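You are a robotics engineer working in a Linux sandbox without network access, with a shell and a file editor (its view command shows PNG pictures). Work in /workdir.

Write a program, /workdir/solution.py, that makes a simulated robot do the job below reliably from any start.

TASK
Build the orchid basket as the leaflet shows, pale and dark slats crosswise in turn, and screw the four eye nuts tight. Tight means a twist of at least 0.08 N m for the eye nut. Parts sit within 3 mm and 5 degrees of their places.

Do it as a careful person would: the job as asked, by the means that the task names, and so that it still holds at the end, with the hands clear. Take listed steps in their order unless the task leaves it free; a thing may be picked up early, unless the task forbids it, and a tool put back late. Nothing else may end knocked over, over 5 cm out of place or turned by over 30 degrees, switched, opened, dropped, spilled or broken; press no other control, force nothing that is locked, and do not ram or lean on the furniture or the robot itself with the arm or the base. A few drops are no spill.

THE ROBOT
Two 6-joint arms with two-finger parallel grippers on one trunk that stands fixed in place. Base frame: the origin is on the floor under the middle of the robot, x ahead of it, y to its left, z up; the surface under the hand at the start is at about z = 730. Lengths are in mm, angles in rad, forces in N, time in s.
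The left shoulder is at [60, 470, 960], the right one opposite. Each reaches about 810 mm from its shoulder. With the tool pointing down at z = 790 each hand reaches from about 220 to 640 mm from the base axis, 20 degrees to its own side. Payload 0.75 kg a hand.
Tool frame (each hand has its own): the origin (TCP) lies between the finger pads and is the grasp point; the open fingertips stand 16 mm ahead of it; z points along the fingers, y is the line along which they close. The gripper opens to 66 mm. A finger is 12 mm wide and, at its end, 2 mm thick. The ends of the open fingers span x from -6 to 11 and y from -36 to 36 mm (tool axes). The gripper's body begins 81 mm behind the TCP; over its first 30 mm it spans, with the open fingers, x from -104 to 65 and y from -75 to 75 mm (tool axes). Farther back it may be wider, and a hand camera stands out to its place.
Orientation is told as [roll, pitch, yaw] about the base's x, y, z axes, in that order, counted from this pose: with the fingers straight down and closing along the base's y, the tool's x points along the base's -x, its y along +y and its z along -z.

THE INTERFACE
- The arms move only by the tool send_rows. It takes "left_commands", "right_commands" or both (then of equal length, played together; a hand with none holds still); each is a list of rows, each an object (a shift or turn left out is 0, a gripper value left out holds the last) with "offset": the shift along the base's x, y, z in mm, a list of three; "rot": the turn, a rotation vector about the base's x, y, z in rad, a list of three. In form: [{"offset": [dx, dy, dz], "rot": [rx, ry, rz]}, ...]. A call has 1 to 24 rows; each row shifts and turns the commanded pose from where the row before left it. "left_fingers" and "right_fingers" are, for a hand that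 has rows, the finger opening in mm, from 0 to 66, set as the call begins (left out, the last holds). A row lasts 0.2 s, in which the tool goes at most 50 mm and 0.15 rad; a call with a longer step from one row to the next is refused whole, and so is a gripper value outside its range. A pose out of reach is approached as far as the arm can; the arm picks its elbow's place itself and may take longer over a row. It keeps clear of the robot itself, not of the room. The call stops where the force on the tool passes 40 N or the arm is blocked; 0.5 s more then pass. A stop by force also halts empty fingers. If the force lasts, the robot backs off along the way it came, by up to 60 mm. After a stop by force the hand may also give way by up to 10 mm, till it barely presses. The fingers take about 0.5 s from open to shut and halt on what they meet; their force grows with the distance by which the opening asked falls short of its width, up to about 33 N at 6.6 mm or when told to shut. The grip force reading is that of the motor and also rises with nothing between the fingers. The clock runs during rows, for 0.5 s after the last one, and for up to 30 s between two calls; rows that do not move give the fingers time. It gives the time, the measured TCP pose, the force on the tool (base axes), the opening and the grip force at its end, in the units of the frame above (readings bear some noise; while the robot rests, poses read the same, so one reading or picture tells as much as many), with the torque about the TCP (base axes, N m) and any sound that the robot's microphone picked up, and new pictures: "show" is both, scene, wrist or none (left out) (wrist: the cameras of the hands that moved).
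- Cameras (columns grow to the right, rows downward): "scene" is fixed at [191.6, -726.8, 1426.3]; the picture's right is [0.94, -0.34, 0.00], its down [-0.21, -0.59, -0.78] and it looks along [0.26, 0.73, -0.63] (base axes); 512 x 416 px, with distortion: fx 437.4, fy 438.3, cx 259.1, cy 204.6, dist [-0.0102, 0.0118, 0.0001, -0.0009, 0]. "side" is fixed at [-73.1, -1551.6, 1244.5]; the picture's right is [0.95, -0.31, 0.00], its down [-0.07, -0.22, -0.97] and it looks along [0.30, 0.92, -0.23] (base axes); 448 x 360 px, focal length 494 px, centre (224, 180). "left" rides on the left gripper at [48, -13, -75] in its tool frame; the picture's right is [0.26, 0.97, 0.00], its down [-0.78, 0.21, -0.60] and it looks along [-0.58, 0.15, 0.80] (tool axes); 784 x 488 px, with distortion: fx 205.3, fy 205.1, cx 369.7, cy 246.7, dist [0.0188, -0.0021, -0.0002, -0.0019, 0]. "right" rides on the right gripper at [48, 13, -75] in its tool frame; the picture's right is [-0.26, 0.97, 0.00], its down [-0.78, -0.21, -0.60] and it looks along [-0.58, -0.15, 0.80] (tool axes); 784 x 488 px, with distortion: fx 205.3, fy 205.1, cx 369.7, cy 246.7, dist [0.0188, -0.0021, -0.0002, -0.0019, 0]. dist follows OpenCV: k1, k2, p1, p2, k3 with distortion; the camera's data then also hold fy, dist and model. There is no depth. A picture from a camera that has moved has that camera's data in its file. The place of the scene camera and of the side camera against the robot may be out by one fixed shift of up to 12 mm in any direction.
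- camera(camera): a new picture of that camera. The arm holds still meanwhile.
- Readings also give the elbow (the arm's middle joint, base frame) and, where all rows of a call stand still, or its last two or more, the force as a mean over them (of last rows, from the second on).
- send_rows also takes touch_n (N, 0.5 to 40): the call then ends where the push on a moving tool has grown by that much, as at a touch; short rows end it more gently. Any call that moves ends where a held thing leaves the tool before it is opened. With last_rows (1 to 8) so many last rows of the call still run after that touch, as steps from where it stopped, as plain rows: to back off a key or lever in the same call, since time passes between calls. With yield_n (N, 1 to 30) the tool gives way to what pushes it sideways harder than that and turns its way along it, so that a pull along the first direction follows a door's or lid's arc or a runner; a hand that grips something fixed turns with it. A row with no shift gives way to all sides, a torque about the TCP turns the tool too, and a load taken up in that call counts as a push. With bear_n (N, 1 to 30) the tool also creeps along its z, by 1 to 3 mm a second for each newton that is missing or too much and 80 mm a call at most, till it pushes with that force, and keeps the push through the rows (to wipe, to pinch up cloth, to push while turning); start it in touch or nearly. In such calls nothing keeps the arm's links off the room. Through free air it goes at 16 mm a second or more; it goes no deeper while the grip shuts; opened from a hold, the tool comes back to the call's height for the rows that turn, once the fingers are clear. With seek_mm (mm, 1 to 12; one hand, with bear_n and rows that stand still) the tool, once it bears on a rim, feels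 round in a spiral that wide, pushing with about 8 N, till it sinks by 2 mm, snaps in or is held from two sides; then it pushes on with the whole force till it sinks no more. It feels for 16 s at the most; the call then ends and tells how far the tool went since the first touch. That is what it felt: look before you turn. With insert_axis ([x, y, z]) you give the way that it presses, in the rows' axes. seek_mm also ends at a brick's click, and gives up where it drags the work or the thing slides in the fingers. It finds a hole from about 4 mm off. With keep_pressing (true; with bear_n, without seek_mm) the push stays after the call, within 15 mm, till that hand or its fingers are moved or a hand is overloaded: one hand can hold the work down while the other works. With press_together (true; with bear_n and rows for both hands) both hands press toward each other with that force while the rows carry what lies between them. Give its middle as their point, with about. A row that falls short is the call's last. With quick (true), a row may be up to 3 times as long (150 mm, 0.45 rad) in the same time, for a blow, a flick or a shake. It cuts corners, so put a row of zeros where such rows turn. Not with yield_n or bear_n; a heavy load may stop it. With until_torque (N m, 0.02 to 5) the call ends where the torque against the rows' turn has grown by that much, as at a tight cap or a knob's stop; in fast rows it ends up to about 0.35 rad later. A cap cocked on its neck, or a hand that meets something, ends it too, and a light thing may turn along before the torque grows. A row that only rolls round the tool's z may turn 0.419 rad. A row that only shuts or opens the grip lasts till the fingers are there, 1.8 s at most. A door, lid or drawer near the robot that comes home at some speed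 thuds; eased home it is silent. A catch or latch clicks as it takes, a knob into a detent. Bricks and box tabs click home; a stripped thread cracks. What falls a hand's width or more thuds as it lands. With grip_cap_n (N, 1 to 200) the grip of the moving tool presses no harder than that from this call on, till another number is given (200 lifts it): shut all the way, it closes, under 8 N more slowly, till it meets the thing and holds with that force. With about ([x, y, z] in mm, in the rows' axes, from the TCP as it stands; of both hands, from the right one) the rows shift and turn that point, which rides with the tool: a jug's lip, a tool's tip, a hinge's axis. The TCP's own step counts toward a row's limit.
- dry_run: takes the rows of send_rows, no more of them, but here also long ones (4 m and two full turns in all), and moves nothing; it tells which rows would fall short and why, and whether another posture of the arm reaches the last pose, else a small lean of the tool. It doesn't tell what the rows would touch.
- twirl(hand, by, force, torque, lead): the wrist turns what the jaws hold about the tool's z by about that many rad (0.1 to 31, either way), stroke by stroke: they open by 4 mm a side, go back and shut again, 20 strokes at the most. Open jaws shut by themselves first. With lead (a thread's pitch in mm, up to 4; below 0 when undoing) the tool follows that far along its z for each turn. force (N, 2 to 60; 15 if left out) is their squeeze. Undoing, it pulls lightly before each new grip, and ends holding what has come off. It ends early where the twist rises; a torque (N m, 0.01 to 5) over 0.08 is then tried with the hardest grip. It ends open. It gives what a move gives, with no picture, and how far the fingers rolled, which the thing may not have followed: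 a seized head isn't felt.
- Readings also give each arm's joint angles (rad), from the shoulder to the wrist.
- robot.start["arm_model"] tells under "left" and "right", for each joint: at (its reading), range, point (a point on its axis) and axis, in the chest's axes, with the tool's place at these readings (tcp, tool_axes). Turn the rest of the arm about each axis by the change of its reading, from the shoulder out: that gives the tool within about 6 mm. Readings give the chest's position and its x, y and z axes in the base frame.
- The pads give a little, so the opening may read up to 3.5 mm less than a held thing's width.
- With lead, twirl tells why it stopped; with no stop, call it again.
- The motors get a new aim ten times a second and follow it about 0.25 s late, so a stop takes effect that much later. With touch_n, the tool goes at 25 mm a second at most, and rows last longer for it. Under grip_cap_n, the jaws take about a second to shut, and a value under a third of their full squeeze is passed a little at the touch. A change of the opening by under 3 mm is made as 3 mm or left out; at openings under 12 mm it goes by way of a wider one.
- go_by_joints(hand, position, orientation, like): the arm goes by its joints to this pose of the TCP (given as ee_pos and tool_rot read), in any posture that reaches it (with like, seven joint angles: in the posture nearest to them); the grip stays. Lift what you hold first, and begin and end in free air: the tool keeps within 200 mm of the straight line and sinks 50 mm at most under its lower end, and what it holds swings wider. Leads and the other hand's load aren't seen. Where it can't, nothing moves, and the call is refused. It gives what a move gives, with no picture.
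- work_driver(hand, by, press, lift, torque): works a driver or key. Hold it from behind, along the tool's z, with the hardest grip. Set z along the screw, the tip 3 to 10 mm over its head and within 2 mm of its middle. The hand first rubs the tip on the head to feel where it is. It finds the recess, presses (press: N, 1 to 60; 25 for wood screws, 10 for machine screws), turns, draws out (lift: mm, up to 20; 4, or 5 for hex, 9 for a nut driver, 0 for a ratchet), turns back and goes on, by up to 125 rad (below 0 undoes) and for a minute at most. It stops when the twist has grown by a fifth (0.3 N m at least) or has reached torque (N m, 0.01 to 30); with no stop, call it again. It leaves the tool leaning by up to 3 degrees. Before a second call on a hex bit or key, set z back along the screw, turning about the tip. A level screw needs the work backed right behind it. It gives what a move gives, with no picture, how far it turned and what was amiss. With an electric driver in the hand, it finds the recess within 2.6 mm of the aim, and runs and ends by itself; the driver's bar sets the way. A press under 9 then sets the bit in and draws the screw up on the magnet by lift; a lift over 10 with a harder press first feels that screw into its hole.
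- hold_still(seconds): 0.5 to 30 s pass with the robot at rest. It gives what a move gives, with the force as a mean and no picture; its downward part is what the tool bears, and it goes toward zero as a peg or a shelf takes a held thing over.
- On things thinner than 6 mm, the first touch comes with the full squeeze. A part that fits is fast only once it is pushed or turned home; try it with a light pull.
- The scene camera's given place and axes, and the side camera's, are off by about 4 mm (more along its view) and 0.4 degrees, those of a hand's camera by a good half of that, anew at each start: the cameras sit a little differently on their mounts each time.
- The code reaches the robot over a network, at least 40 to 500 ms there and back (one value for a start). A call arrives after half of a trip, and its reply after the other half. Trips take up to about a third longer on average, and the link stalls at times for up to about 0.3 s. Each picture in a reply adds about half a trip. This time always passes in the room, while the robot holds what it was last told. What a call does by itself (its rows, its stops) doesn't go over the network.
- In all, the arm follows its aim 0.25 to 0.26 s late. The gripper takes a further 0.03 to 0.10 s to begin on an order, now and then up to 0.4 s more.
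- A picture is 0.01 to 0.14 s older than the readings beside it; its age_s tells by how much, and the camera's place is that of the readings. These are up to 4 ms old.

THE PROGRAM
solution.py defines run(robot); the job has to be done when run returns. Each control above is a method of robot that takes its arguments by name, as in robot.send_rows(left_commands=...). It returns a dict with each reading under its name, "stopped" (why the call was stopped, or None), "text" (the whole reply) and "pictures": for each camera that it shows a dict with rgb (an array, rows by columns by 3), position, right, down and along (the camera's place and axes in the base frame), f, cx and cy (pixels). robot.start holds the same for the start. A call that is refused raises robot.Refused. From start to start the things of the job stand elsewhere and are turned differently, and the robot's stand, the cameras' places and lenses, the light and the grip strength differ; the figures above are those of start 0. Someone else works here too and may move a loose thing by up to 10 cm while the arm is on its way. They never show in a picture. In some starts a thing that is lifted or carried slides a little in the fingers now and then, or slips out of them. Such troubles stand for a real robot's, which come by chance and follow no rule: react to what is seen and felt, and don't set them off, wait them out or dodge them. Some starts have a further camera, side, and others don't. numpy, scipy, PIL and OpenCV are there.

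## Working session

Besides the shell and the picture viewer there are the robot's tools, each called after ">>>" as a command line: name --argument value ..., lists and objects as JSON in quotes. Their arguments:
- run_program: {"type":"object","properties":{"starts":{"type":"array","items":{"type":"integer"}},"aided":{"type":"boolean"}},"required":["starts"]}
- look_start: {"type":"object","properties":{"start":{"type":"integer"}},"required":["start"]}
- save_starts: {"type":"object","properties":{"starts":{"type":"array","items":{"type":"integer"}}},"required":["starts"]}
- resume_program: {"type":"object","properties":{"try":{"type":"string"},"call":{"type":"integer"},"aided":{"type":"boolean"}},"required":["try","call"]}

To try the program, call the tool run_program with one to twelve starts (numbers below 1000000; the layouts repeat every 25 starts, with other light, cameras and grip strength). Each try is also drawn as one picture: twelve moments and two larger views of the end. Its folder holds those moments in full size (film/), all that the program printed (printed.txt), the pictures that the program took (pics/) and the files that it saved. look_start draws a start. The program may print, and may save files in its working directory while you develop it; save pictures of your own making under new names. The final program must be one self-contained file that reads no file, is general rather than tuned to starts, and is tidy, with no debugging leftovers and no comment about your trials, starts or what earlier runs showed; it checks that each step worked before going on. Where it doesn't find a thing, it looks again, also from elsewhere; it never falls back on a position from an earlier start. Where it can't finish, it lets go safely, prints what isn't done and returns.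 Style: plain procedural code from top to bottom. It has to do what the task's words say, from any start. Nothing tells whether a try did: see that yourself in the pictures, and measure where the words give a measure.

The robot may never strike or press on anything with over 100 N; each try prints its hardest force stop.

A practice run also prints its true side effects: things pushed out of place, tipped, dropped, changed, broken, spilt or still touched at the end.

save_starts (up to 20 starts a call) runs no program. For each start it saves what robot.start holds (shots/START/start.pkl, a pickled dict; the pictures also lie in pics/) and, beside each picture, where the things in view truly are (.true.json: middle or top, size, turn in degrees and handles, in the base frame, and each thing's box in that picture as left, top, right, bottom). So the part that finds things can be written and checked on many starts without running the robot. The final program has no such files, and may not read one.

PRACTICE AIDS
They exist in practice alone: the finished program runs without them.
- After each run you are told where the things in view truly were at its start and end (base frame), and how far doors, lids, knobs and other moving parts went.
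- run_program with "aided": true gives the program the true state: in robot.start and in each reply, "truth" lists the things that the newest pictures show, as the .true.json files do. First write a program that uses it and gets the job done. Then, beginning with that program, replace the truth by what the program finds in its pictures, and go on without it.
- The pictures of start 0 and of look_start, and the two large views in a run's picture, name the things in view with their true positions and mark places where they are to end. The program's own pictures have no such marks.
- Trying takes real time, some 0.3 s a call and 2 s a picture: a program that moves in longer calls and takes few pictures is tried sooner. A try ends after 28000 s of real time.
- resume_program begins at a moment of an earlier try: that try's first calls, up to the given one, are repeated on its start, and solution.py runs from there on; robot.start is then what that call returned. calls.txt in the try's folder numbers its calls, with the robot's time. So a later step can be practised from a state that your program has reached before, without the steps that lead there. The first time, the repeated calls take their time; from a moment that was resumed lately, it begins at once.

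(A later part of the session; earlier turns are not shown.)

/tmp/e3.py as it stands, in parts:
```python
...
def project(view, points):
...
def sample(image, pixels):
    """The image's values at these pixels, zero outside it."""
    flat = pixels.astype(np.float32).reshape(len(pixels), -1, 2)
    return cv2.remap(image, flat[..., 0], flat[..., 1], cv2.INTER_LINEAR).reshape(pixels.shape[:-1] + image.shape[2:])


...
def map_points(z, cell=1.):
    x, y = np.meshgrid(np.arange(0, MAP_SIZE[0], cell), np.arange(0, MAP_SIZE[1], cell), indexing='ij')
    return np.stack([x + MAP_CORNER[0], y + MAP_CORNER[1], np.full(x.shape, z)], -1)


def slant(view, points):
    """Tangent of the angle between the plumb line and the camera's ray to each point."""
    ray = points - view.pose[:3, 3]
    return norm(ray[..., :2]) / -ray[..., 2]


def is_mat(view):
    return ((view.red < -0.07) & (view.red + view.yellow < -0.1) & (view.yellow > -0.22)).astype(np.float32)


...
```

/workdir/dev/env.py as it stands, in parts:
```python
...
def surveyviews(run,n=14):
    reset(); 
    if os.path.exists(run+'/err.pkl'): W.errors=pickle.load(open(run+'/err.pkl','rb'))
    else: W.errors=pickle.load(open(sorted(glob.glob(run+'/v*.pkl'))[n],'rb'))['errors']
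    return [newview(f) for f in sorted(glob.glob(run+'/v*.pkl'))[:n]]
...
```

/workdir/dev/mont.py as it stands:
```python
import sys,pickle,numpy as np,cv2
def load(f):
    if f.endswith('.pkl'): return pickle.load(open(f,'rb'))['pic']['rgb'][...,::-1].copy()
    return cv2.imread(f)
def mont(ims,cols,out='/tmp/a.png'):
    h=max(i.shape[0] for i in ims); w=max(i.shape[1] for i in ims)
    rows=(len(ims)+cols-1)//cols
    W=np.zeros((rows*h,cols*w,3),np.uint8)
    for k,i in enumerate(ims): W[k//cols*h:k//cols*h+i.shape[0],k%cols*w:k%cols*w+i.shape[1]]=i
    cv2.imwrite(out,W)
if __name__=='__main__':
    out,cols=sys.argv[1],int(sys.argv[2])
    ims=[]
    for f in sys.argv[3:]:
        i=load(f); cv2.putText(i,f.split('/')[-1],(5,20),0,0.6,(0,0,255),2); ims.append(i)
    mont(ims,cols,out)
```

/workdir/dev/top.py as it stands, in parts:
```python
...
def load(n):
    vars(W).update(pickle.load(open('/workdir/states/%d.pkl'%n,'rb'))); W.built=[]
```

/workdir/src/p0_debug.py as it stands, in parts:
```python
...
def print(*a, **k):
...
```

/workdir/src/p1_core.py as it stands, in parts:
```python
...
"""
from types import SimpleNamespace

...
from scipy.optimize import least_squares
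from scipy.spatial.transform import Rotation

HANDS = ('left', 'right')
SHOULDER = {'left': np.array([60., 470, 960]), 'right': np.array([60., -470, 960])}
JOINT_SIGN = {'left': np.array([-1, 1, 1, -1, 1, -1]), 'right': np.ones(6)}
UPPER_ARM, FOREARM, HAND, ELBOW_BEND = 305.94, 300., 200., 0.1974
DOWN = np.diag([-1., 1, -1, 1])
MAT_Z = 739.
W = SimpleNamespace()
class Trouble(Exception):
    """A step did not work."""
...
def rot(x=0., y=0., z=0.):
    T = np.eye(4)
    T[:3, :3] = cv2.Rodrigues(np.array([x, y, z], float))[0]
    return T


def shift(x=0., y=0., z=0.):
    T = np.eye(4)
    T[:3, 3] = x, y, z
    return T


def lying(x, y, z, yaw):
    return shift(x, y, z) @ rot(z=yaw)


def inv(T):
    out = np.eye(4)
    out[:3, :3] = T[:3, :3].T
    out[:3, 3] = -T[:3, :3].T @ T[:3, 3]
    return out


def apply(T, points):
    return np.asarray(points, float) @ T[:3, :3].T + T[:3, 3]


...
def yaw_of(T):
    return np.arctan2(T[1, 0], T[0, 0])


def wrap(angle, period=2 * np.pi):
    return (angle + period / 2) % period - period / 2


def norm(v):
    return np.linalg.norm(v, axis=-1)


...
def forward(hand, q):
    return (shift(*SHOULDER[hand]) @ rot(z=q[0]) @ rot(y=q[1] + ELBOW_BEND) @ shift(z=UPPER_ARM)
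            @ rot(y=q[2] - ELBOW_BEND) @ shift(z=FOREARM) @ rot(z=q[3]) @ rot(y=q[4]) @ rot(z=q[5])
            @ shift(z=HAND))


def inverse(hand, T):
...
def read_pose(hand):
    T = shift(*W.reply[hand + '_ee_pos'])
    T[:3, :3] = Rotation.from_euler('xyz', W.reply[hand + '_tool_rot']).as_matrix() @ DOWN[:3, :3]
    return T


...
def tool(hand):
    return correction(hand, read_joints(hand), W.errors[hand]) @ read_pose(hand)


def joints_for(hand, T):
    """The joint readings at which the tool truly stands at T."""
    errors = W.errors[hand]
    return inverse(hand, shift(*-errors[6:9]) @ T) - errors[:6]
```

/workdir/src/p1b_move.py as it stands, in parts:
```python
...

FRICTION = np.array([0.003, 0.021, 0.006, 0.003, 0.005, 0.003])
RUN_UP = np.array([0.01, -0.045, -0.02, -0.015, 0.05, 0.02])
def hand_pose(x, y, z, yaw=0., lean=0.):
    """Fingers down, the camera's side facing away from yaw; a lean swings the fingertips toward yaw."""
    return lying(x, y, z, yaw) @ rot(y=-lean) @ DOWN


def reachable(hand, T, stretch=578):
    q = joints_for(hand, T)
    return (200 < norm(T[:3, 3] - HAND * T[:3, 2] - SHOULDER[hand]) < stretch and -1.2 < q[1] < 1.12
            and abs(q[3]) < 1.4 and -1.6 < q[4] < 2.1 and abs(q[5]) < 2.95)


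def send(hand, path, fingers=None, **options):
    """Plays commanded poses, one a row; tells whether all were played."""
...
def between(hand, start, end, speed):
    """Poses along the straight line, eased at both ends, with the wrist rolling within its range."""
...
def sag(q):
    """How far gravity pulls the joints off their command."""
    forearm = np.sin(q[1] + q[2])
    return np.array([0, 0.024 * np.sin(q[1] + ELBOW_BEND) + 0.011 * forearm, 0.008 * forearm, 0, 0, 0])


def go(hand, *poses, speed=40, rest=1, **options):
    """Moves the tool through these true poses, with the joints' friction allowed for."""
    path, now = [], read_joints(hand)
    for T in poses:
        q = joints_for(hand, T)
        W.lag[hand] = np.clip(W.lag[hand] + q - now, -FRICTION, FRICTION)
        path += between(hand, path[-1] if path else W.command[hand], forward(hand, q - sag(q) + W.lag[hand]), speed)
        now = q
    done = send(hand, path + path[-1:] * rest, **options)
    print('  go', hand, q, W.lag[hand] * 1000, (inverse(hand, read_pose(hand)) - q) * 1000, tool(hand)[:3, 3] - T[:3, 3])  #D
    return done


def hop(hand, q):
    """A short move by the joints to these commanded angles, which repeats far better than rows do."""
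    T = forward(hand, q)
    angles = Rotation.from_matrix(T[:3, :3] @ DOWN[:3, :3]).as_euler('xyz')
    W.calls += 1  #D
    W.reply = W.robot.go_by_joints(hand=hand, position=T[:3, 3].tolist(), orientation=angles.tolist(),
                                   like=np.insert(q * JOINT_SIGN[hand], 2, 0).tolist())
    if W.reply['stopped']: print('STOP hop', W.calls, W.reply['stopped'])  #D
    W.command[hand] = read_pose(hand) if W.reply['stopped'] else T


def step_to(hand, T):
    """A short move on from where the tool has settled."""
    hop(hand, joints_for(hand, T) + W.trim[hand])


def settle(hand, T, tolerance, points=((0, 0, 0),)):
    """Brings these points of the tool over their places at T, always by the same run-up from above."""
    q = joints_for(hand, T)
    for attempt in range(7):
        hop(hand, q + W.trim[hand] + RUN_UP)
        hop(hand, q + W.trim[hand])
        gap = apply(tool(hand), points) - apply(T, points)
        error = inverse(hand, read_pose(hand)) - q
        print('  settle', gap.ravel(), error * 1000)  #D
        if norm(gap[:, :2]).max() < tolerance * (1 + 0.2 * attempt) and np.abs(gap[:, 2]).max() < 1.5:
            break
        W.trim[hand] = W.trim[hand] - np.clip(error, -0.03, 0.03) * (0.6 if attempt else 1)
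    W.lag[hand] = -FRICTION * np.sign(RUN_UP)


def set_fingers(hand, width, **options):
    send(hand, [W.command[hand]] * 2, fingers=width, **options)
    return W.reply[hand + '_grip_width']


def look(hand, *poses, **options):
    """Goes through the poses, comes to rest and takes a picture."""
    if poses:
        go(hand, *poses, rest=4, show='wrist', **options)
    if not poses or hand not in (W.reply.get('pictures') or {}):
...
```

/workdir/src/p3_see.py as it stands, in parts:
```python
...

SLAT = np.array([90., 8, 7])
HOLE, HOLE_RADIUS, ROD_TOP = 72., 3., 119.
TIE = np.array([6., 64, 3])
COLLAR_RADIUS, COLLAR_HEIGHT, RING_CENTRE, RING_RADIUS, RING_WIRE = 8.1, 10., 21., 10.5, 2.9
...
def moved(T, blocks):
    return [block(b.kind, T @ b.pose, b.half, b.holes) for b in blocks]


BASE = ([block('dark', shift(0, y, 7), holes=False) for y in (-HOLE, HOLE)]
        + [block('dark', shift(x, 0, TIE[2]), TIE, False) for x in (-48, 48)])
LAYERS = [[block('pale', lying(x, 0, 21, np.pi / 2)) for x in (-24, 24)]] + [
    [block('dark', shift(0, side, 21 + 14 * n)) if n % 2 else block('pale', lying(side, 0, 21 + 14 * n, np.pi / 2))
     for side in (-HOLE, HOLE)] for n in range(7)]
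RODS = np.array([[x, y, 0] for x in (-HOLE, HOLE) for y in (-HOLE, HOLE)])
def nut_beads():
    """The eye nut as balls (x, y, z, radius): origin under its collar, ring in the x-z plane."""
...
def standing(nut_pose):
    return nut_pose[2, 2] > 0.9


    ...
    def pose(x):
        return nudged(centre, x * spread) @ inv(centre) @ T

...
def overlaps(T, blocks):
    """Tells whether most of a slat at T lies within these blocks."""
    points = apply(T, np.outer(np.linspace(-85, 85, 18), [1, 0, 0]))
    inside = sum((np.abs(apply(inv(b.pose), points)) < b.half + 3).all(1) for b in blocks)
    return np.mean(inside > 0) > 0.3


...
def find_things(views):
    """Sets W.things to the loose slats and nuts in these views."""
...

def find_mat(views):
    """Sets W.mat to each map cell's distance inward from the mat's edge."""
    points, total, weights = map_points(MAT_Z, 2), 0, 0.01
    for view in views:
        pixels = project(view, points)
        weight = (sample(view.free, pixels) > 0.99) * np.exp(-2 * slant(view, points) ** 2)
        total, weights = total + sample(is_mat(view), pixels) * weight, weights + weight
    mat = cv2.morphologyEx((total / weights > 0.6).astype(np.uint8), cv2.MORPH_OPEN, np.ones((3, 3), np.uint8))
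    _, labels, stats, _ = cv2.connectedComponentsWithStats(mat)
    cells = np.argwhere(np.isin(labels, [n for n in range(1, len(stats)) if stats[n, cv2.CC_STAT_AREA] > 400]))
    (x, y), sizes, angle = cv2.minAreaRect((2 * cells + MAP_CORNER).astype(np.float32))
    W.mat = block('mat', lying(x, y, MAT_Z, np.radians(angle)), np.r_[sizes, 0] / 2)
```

View /tmp/a.png

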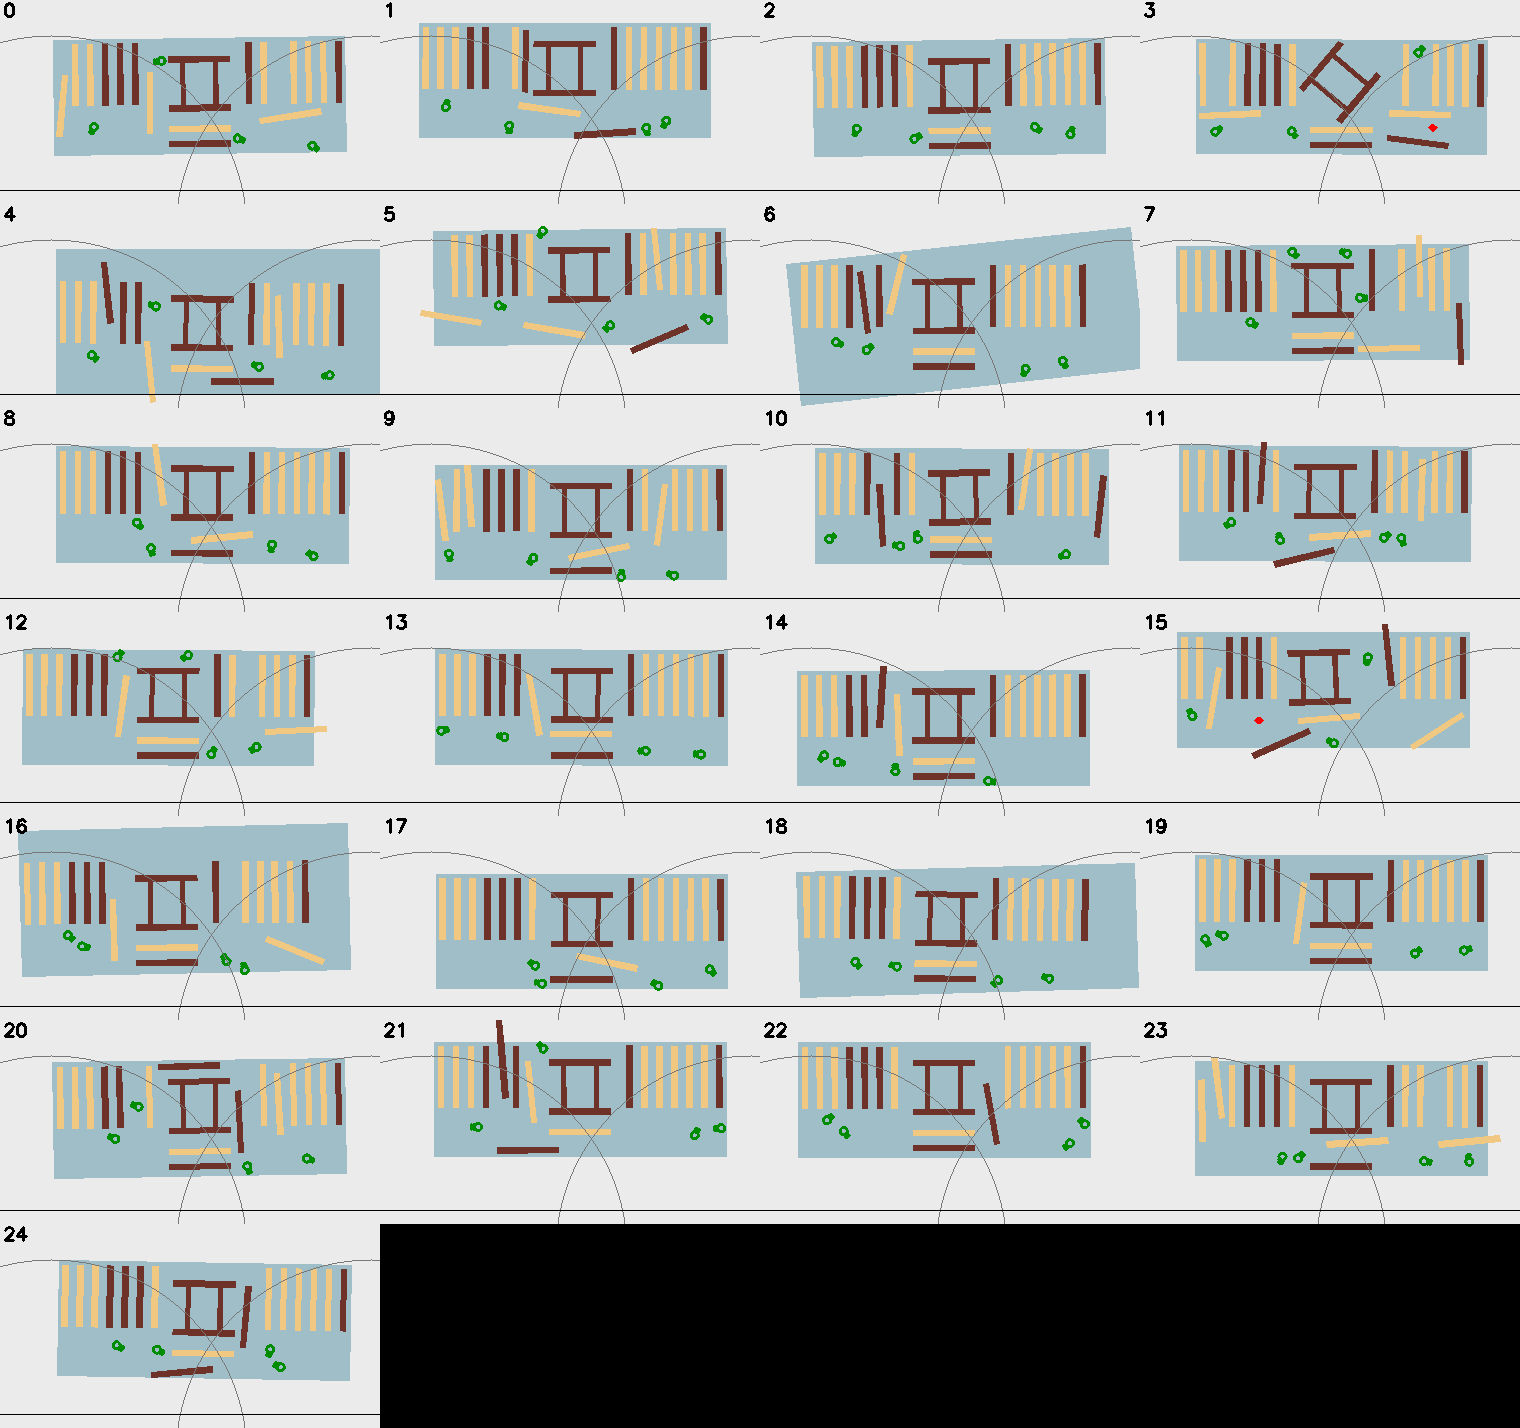

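```bash
cd /workdir; python3 - <<'EOF'
import re
s=open('src/p3_see.py').read()
i=s.index('def find_mat(views):')
s=s[:i]+'''def find_mat(views):
    """Sets W.mat to the pose at which the mat's outline takes in the most of its colour."""
    points, total, weights = map_points(MAT_Z, 2), 0, 0.01
    for view in views:
        pixels = project(view, points)
        weight = (sample(view.free, pixels) > 0.99) * np.exp(-2 * slant(view, points) ** 2)
        total, weights = total + sample(is_mat(view), pixels) * weight, weights + weight
    cells, middles, best = points[total / weights > 0.5], np.arange(-200, 700), 0
    for yaw in np.arange(-0.2, 0.2, 0.004):
        turned, middle = apply(rot(z=-yaw), cells)[:, :2], []
        for row, half in zip(np.sort(turned, 0).T, MAT):
            counts = np.searchsorted(row, middles + half) - np.searchsorted(row, middles - half)
            middle.append(middles[counts.argmax()])
        count = (np.abs(turned - middle) < MAT).all(1).sum()
        if count > best:
            best, W.mat = count, rot(z=yaw) @ shift(*middle, MAT_Z)
    if best < 15000:
        raise Trouble('the mat is not to be seen')
'''
s=s.replace("SLAT = np.array([90., 8, 7])\n","MAT = np.array([167., 428])\nSLAT = np.array([90., 8, 7])\n")
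s=s.replace("return np.mean(inside > 0) > 0.3","return np.mean(inside > 0) > 0.15")
open('src/p3_see.py','w').write(s)

s=open('src/p1b_move.py').read()
s=s.replace('''def reachable(hand, T, stretch=578):
    q = joints_for(hand, T)
    return (200 < norm(T[:3, 3] - HAND * T[:3, 2] - SHOULDER[hand]) < stretch and -1.2 < q[1] < 1.12
            and abs(q[3]) < 1.4 and -1.6 < q[4] < 2.1 and abs(q[5]) < 2.95)
''','''def reachable(hand, T, spare=0.):
    wrist = T[:3, 3] - HAND * T[:3, 2] - SHOULDER[hand]
    if norm(wrist) > STRETCH - 2 * spare or norm(wrist[:2]) < 170 + 2 * spare:
        return False
    q, spare = joints_for(hand, T), 0.01 * spare
    return q[1] < 1.16 - spare and abs(q[3]) < 1.35 - spare and 0.3 + spare < q[4] < 2.1 - spare and abs(q[5]) < 2.97 - spare
''')
s=s.replace("FRICTION = np","STRETCH = 587.\nFRICTION = np")
i=s.index('def hop(hand'); j=s.index('def set_fingers')
s=s[:i]+'''def hop(hand, q):
    """A short move by the joints to these commanded angles, which repeats far better than rows do."""
    T = forward(hand, q)
    angles = Rotation.from_matrix(T[:3, :3] @ DOWN[:3, :3]).as_euler('xyz')
    try:
        W.reply = W.robot.go_by_joints(hand=hand, position=T[:3, 3].tolist(), orientation=angles.tolist(),
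                                       like=np.insert(q * JOINT_SIGN[hand], 2, 0).tolist())
    except W.robot.Refused:
        print('hop refused')  #D
        return send(hand, between(hand, W.command[hand], T, 10) + [T])
    W.calls += 1  #D
    if W.reply['stopped']: print('STOP hop', W.calls, W.reply['stopped'])  #D
    W.command[hand] = read_pose(hand) if W.reply['stopped'] else T
    return not W.reply['stopped']


def step_to(hand, T, detour=0):
    """A short move on from where the tool has settled."""
    q = joints_for(hand, T)
    W.lag[hand] = -FRICTION * np.sign(RUN_UP)
    if not hop(hand, q - sag(q) + W.lag[hand] + W.trim[hand] + detour):
        raise Trouble('the hand met something')


def settle(hand, T, tolerance, points=((0, 0, 0),)):
    """Brings these points of the tool over their places at T, always by the same run-up from above."""
    for attempt in range(7):
        step_to(hand, T, RUN_UP)
        step_to(hand, T)
        gap = apply(tool(hand), points) - apply(T, points)
        error = inverse(hand, read_pose(hand)) - joints_for(hand, T)
        print('  settle', gap.ravel(), error * 1000)  #D
        if np.abs(gap).max() > 9:
            raise Trouble('the hand is held off its place')
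        if norm(gap[:, :2]).max() < tolerance * (1 + 0.2 * attempt) and np.abs(gap[:, 2]).max() < 1 + tolerance:
            break
        W.trim[hand] = np.clip(W.trim[hand] - error * (0.6 if attempt else 0.9), -0.03, 0.03)


'''+s[j:]
s=s.replace('''    done = send(hand, path + path[-1:] * rest, **options)
''','''    if not send(hand, path + path[-1:] * rest, **options):
        raise Trouble('the hand met something')
''').replace('''T[:3, 3])  #D
    return done
''','''T[:3, 3])  #D
''').replace("print('  go', hand, q, W.lag[hand] * 1000, (inverse(hand, read_pose(hand)) - q) * 1000,","print('  go', hand, T[:3, 3], q,")
open('src/p1b_move.py','w').write(s)
EOF
cat > src/p4_plan.py <<'EOF'


# ---------------------------------------------------------------- keeping clear

BODY = np.array([[-29., -79, -129, 29, 79, -77], [-108, -26, -154, -16, 26, -81], [16, -32, -104, 71, 32, -64],
                 [-45, -45, -250, 45, 45, -125]])
FINGER = np.array([[-3., 0, 10, 9, 4.6, 16], [-4, 0, 4, 11, 6.2, 10], [-8, 0, -20, 20, 12.7, 4], [-12, 0, -81, 22, 29, -20]])
EXTENT = {'pale': np.r_[-SLAT, SLAT], 'dark': np.r_[-SLAT, SLAT], 'base': np.array([-90., -80, 0, 90, 80, 14]),
          'nut': np.array([-13.4, -8.1, 0, 13.4, 8.1, 34.4])}
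ROBOT_EDGE = np.array([[165, y, z, 12] for y in range(-600, 601, 20) for z in (770, 805, 842)]
                      + [[120, side * y, z, 45] for side in (-1, 1) for y in (420, 470, 520) for z in (890, 940)], float)
SLAT_BEADS = np.array([[x, 0, 1, 8] for x in np.linspace(-84, 84, 29)])
ROD_BEADS = np.array([[x, y, z, 2.5] for x, y, _ in RODS for z in np.arange(ROD_TOP - 2.5, 14, -8)])


def placed(T, beads):
    return np.c_[apply(T, beads[:, :3]), beads[:, 3]]


def beads_of(thing):
    return placed(thing.pose, nut_beads()[::3] if thing.kind == 'nut' else SLAT_BEADS)


def basket_beads(pose, built):
    nuts = [placed(shift(*RODS[n][:2], ROD_TOP), np.array([[0., 0, z, 14] for z in (5, 21)])) for n in W.nuts]
    return placed(pose, np.concatenate([ROD_BEADS] + nuts + [placed(b.pose, SLAT_BEADS) for b in BASE[:2] + built]))


def obstacles(*but):
    """Everything that a hand must miss, as balls (x, y, z, radius)."""
    parts = [beads_of(t) for t in W.things if not any(t is other for other in but)]
    if not any(other.kind == 'base' for other in but):
        parts.append(basket_beads(W.base, W.built))
    return np.concatenate(parts + [ROBOT_EDGE])


def corners(T, boxes):
    picks = np.array([[i, j, k] for i in (0, 3) for j in (1, 4) for k in (2, 5)])
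    return apply(T, boxes[:, picks].reshape(-1, 3))


def gap_to(T, boxes, beads):
    points = apply(inv(T), beads[:, :3])[:, None]
    outside = np.maximum(np.maximum(boxes[:, :3] - points, points - boxes[:, 3:]), 0)
    return (np.sqrt((outside ** 2).sum(2).min(1)) - beads[:, 3]).min(initial=99)


def is_clear(hand, T, width, beads, spare=0.):
    """Tells whether the hand can stand at T: in reach, off the mat, off these balls and within the workplace."""
    if not reachable(hand, T, spare):
        return False
    x, y, z = apply(inv(W.mat), corners(T, BODY)).T
    if z.min() < 2 or (x - 0.35 * z).max() > MAT[0] + 40 or np.abs(y).max() > MAT[1] + 125:
        return False
    finger = FINGER + np.array([0, 1, 0, 0, 1, 0]) * width / 2
    boxes = np.concatenate([BODY, finger, finger[:, [0, 4, 2, 3, 1, 5]] * [1, -1, 1, 1, -1, 1]])
    return gap_to(T, boxes, beads[norm(beads[:, :3] - T[:3, 3] + 80 * T[:3, 2]) < 210]) > 1.5 + spare / 2


def can_work(hand, T, width, beads, spare=0.):
    """Tells whether the hand can come straight down to T."""
    return all(is_clear(hand, shift(z=z) @ T, width, beads, spare) for z in (0, 18, 45))


def raised(hand, T, z, upright=False):
    """The pose lifted to this height and drawn toward the shoulder as far as need be."""
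    T = shift(z=max(0, z - T[2, 3])) @ T
    if upright:
        T[:3, :3] = Rotation.align_vectors([[0, 0, -1]], [T[:3, 2]])[0].as_matrix() @ T[:3, :3]
    inward = (SHOULDER[hand] - T[:3, 3]) * [1, 1, 0]
    steps = [shift(*inward / norm(inward) * step) @ T for step in range(0, 200, 10)]
    return next((step for step in steps if reachable(hand, step)), T)


def way_to(hand, start, end, width, beads, load=None):
    """Poses that lead from start to end over all obstacles, as low as can be; load is a kind and its pose in the tool."""
    def passable(T):
        if not is_clear(hand, T, width, beads, -2):
            return False
        return not load or (corners(T @ load[1], EXTENT[load[0]][None])[:, 2].min() > MAT_Z + 8
                            and gap_to(T @ load[1], EXTENT[load[0]][None], beads) > 6)

    for z in (max(start[2, 3], end[2, 3]), 850, 900, 930, 960):
        for upright in (False, True):
            poses = [raised(hand, T, z, flag) for T, flag in ((start, False), (start, upright), (end, upright), (end, False))]
            poses = [T for T, before in zip(poses + [end], [start] + poses) if not np.allclose(T, before)]
            path = [T for a, b in zip([start] + poses, poses) for T in between(hand, a, b, 14)]
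            if all(passable(T) for T in path if min(norm(T[:3, 3] - start[:3, 3]), norm(T[:3, 3] - end[:3, 3])) > 6):
                return poses or [end]
    return None


# ---------------------------------------------------------------- choosing grasps and places

SLAT_GRIP = shift(-27, 0, 11) @ DOWN
NUT_GRIP = shift(3, 0, 28) @ DOWN
TURN_UP = ((-0.68, 0.93), (0.78, -0.8))


def pinch(thing, point, yaw, lean, roll, size, width, lowest):
    """A grasp with the pads on this point of the thing and the lowest fingertip at this height."""
    T = rot(z=yaw) @ rot(x=roll) @ rot(y=-lean) @ DOWN
    pad, point = np.array([3 + 3 * np.sin(lean), 0, 16]), apply(thing.pose, point)
    tips = apply(T, [[x, y, 16] - pad for x in (-3, 9) for y in (-width / 2, width / 2)])
    pad[2] -= (point[2] + tips[:, 2].min() - lowest) / -T[2, 2]
    T[:3, 3] = point - T[:3, :3] @ pad
    return SimpleNamespace(tool=inv(thing.pose) @ T, size=size, width=width, lean=lean)


def grip_at(G, size, width):
    return SimpleNamespace(tool=G, size=size, width=width, lean=0.)


def working_grasps(thing):
    """The grasps with which a thing can be fitted, or a lying nut be stood up."""
    if thing.kind != 'nut':
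        return [grip_at(rot(z=flip) @ shift(x=along) @ SLAT_GRIP, 16, width)
                for width in (30, 24) for along in (0, -8, 6) for flip in (0, np.pi)]
    if standing(thing.pose):
        return [grip_at(rot(z=flip) @ NUT_GRIP, 5.8, 24) for flip in (0, np.pi)]
    yaw = np.arctan2(thing.pose[1, 2], thing.pose[0, 2])
    return [pinch(thing, [0, 0, RING_CENTRE], yaw + np.pi * (lean > 0), lean, 0, 26.8, 40, MAT_Z - 0.5) for lean, _ in TURN_UP]


def carrying_grasps(thing):
    """All grasps by which a thing can be moved, the plainest first."""
    T, leans, flips = thing.pose, (0, -0.3, 0.3, -0.55, 0.55, -0.75, 0.75), (0, np.pi)
    if thing.kind == 'base':
        ways = [(abs(lean) + abs(turn), (rod + [0, 0, ROD_TOP - 16], yaw_of(T) + np.arctan2(rod[0], -rod[1]) + turn + flip, lean, 0, 5, 24,
                                        MAT_Z + ROD_TOP - 30)) for rod in RODS for turn in (0, -0.8, 0.8, 1.57) for lean in leans[:5] for flip in flips]
    elif thing.kind != 'nut':
        ways = [(abs(lean) + 2 * abs(roll) + abs(x) / 150 - width / 60, ([x, 0, 0], yaw_of(T) + flip, lean, roll, 16, width, MAT_Z + 2 - 6 * abs(roll)))
                for x in (0, -27, 27, -55, 55) for lean in leans for roll in (0, -0.3, 0.3) for flip in flips for width in (30, 23)]
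    elif standing(T):
        ways = [(abs(lean) + turn, ([0, 0, RING_CENTRE], yaw_of(T) + turn + flip, lean, 0, size, size + 16, MAT_Z + 12))
                for turn, size in ((0, 5.8), (np.pi / 2, 26.8)) for lean in leans for flip in flips]
    else:
        yaw = np.arctan2(T[1, 2], T[0, 2])
        ways = [(abs(lean) + abs(turn) / 3 - room / 40, ([0, 0, along], yaw + turn + flip, lean, 0, size, size + room, MAT_Z - 0.5))
                for turn, along, size in ((0, 21, 26.8), (-0.4, 21, 26.8), (0.4, 21, 26.8), (np.pi / 2, 16.5, 34.4))
                for lean in leans for flip in flips for room in (14, 8)]
    return [pinch(thing, *way) for _, way in sorted(ways, key=lambda way: way[0])]


def usable(hand, pose, grasps, beads, spare=0.):
    return (grasp for grasp in grasps if can_work(hand, pose @ grasp.tool, grasp.width, beads, spare))


def free_places(thing, beads, yaws):
    """Poses on the mat, with room around them and off the building site, the nearest first."""
    x, y, yaw = (a.ravel() for a in np.meshgrid(np.arange(10 - MAT[0], MAT[0], 12), np.arange(10 - MAT[1], MAT[1], 12), yaws))
    own = np.r_[apply(inv(W.mat), thing.pose[:3, 3])[:2], yaws[0]] + np.outer(np.arange(-72, 73, 6), [np.cos(yaws[0]), np.sin(yaws[0]), 0])
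    x, y, yaw = np.c_[np.array([x, y, yaw]), own.T]
    tilt = lying(0, 0, thing.pose[2, 3] - MAT_Z, -yaws[0]) @ inv(W.mat) @ thing.pose
    tilt[:2, 3] = 0
    tilt[2, 3] = thing.pose[2, 3] - MAT_Z
    marks = apply(tilt, [[0, 0, 3], [-8, 0, 21], [8, 0, 21], [0, 0, 29]] if thing.kind == 'nut' else SLAT_BEADS[::2, :3])
    c, s = np.cos(yaw)[:, None], np.sin(yaw)[:, None]
    spots = np.stack([x[:, None] + c * marks[:, 0] - s * marks[:, 1], y[:, None] + s * marks[:, 0] + c * marks[:, 1]], -1)
    borne = spots if thing.kind == 'nut' else spots[:, 3:-3]
    good = (np.abs(borne) < MAT - (22 if thing.kind == 'nut' else 12)).all((1, 2))
    spots = apply(W.mat, np.dstack([spots, np.zeros(spots.shape[:2])]))
    good &= np.abs(apply(inv(W.site), spots)[..., :2]).max(2).min(1) > SLAT[0] + 14
    good &= np.abs(apply(inv(W.base), spots)[..., :2]).max(2).min(1) > SLAT[0] + 14
    good[good] = cKDTree(beads[:, :2]).query(spots[good][..., :2])[0].min(1) > 31
    order = np.argsort(norm(spots.mean(1) - thing.pose[:3, 3]) + 20 * np.abs(wrap(yaw - yaws[0])))
    return [W.mat @ lying(x[n], y[n], 0, yaw[n]) @ tilt for n in order if good[n]]


def heading(thing):
    way = thing.pose[:, 2] if thing.kind == 'nut' and not standing(thing.pose) else thing.pose[:, 0]
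    return np.arctan2(way[1], way[0]) - yaw_of(W.mat)


def plan_move(thing, goals=('work', 'hand', 'any')):
    """A hand, a grasp and a new place: at best one from which the left hand can use the thing."""
    beads = obstacles(thing)
    later = np.concatenate([beads, basket_beads(W.site, sum(LAYERS, []))])
    grasps = carrying_grasps(thing)
    holds = [(hand, grasp) for hand in HANDS for grasp in islice(usable(hand, thing.pose, grasps, beads), 10)]
    places = free_places(thing, beads, np.r_[heading(thing), np.arange(8) * np.pi / 4]) if holds else []
    for goal in goals:
        takers, next_grasps = {'work': (HANDS[:1], working_grasps(thing)[:2]), 'hand': (HANDS, grasps[:2]), 'any': (HANDS, grasps[:40])}[goal]
        for place in places:
            fitting = [(hand, grasp) for hand, grasp in holds if reachable(hand, place @ grasp.tool, 2)]
            if fitting and any(next(usable(hand, place, next_grasps, later, 5), None) for hand in takers):
                for hand, grasp in fitting:
                    if can_work(hand, place @ grasp.tool, grasp.width, beads, 2):
                        return hand, grasp, place
    return None


def plan_standing(nut, held, lean):
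    """Where the left hand, at this lean, can set a nut that it holds so on its collar."""
    beads, upright = obstacles(nut), SimpleNamespace(kind='nut', pose=shift(*nut.pose[:2, 3], MAT_Z))
    balls = placed(hand_pose(0, 0, 0, 0, lean) @ held, nut_beads())
    foot, drop = (hand_pose(0, 0, 0, 0, lean) @ held)[:2, 3], (balls[:, 2] - balls[:, 3]).min()
    for place in free_places(upright, beads, np.arange(12) * np.pi / 6):
        T = place @ hand_pose(*-foot, -drop, 0, lean)
        stood = place @ rot(z=np.pi / 2)
        if (reachable('left', T, 12) and can_work('left', T, 44, beads, 3)
                and next(usable('left', stood, working_grasps(upright), beads, 6), None)):
            return T, stood
    return None


def in_the_way(site):
    """The loose things that must go before the basket can stand at this site."""
    room = {'nut': 60, 'pale': 6, 'dark': 6}
    return [t for t in W.things if (np.abs(apply(inv(site), beads_of(t)[:, :3])[:, :2]).max(1).min() < SLAT[0] + 8 + room[t.kind]
                                    or np.abs(apply(inv(site), t.pose[:3, 3])[:2]).max() < 150)]


def is_workable(site, spare=0.):
    rods = apply(site, RODS)
    distances = norm(rods[:, :2] - SHOULDER['left'][:2])
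    return (distances.max() < 560 - 3 * spare and distances.min() > 215 + 3 * spare and rods[:, 0].min() > 205 + spare
            and (np.abs(apply(inv(W.mat), rods)[:, :2]) < MAT + 3 - spare).all())


def choose_site():
    """The place within the left hand's reach for which the fewest things must be moved."""
    sites = [W.mat @ lying(x, y, 0, yaw) for x in np.arange(82 - MAT[0], MAT[0], 10) for y in np.arange(0, MAT[1], 10)
             for yaw in (0, np.pi / 2)]
    sites = [site for site in sites if is_workable(site, 6)]
    if not sites:
        raise Trouble('the mat has no place within reach')
    return min(sites, key=lambda site: len(in_the_way(site)) + abs(norm(site[:2, 3] - SHOULDER['left'][:2]) - 380) / 150
               + site[0, 3] / 300 + max(0, 270 - site[1, 3]) / 50)
EOF
sed -i 's/^from types import SimpleNamespace/from itertools import islice\nfrom types import SimpleNamespace/; s/^from scipy.spatial.transform import Rotation/from scipy.spatial import cKDTree\nfrom scipy.spatial.transform import Rotation/' src/p1_core.py
cat > /tmp/t2.py <<'EOF'
exec(open('/workdir/dev/env.py').read())
W.quiet=1
for d in glob.glob('/workdir/runs/008_start*')+glob.glob('/workdir/runs/01[45]_start*'):
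    n=int(d.split('start')[1])
    if n%2!=int(sys.argv[1]): continue
    vs=surveyviews(d); W.built=[]
    vars(W).update(pickle.load(open('/workdir/states/%d.pkl'%n,'rb')))
    find_mat(vs)
    if n==21: find_things(vs)
    _bi.print(n,(W.mat[:2,3]-W.base[:2,3]).round(),round(yaw_of(W.mat),3),round(wrap(yaw_of(W.base),np.pi/2),3),len(W.things))
    pickle.dump({k:getattr(W,k) for k in('errors','cast','base','things','mat')},open('/workdir/states/%d.pkl'%n,'wb'))
EOF
export OMP_NUM_THREADS=1; python3 /tmp/t2.py 0 & python3 /tmp/t2.py 1; wait
```

```text
0 [-37.  -2.] 0.008 0.011 20
20 [-37.  -2.] 0.016 0.017 20
6 [-35.  -1.] 0.004 0.004 20
14 [-36.  -1.] 0.004 0.002 20
8 [-38.  -1.] -0.004 -0.005 20
2 [-37.  -0.] 0.012 0.011 20
10 [-28.  -5.] 0.0 0.015 20
4 [-35.   1.] -0.012 -0.01 20
22 [-38.  -2.] 0.004 0.002 20
12 [-36.  -0.] -0.004 -0.005 20
16 [-37.  -1.] 0.008 0.007 20
18 [-36.   1.] -0.012 -0.014 20
24 [-37.  -1.] -0.016 -0.017 20
3 [-45.  -5.] -0.004 -0.702 20
9 [-36.  -0.] 0.004 0.002 20
23 [-37.  -1.] 0.0 -0.003 20
5 [-37.  -1.] 0.008 0.009 20
1 [-37.  -3.] -0.004 -0.002 20
21 [-38.  -1.] 0.004 0.001 20
13 [-37.  -1.] -0.004 -0.003 20
15 [-40. -15.] 0.004 0.028 20
7 [-37.  -2.] 0.008 0.007 20
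11 [-37.  -2.] -0.004 -0.004 20
17 [-35.  -1.] 0.0 -0.003 20
19 [-38.   0.] 0.0 -0.002 20
```

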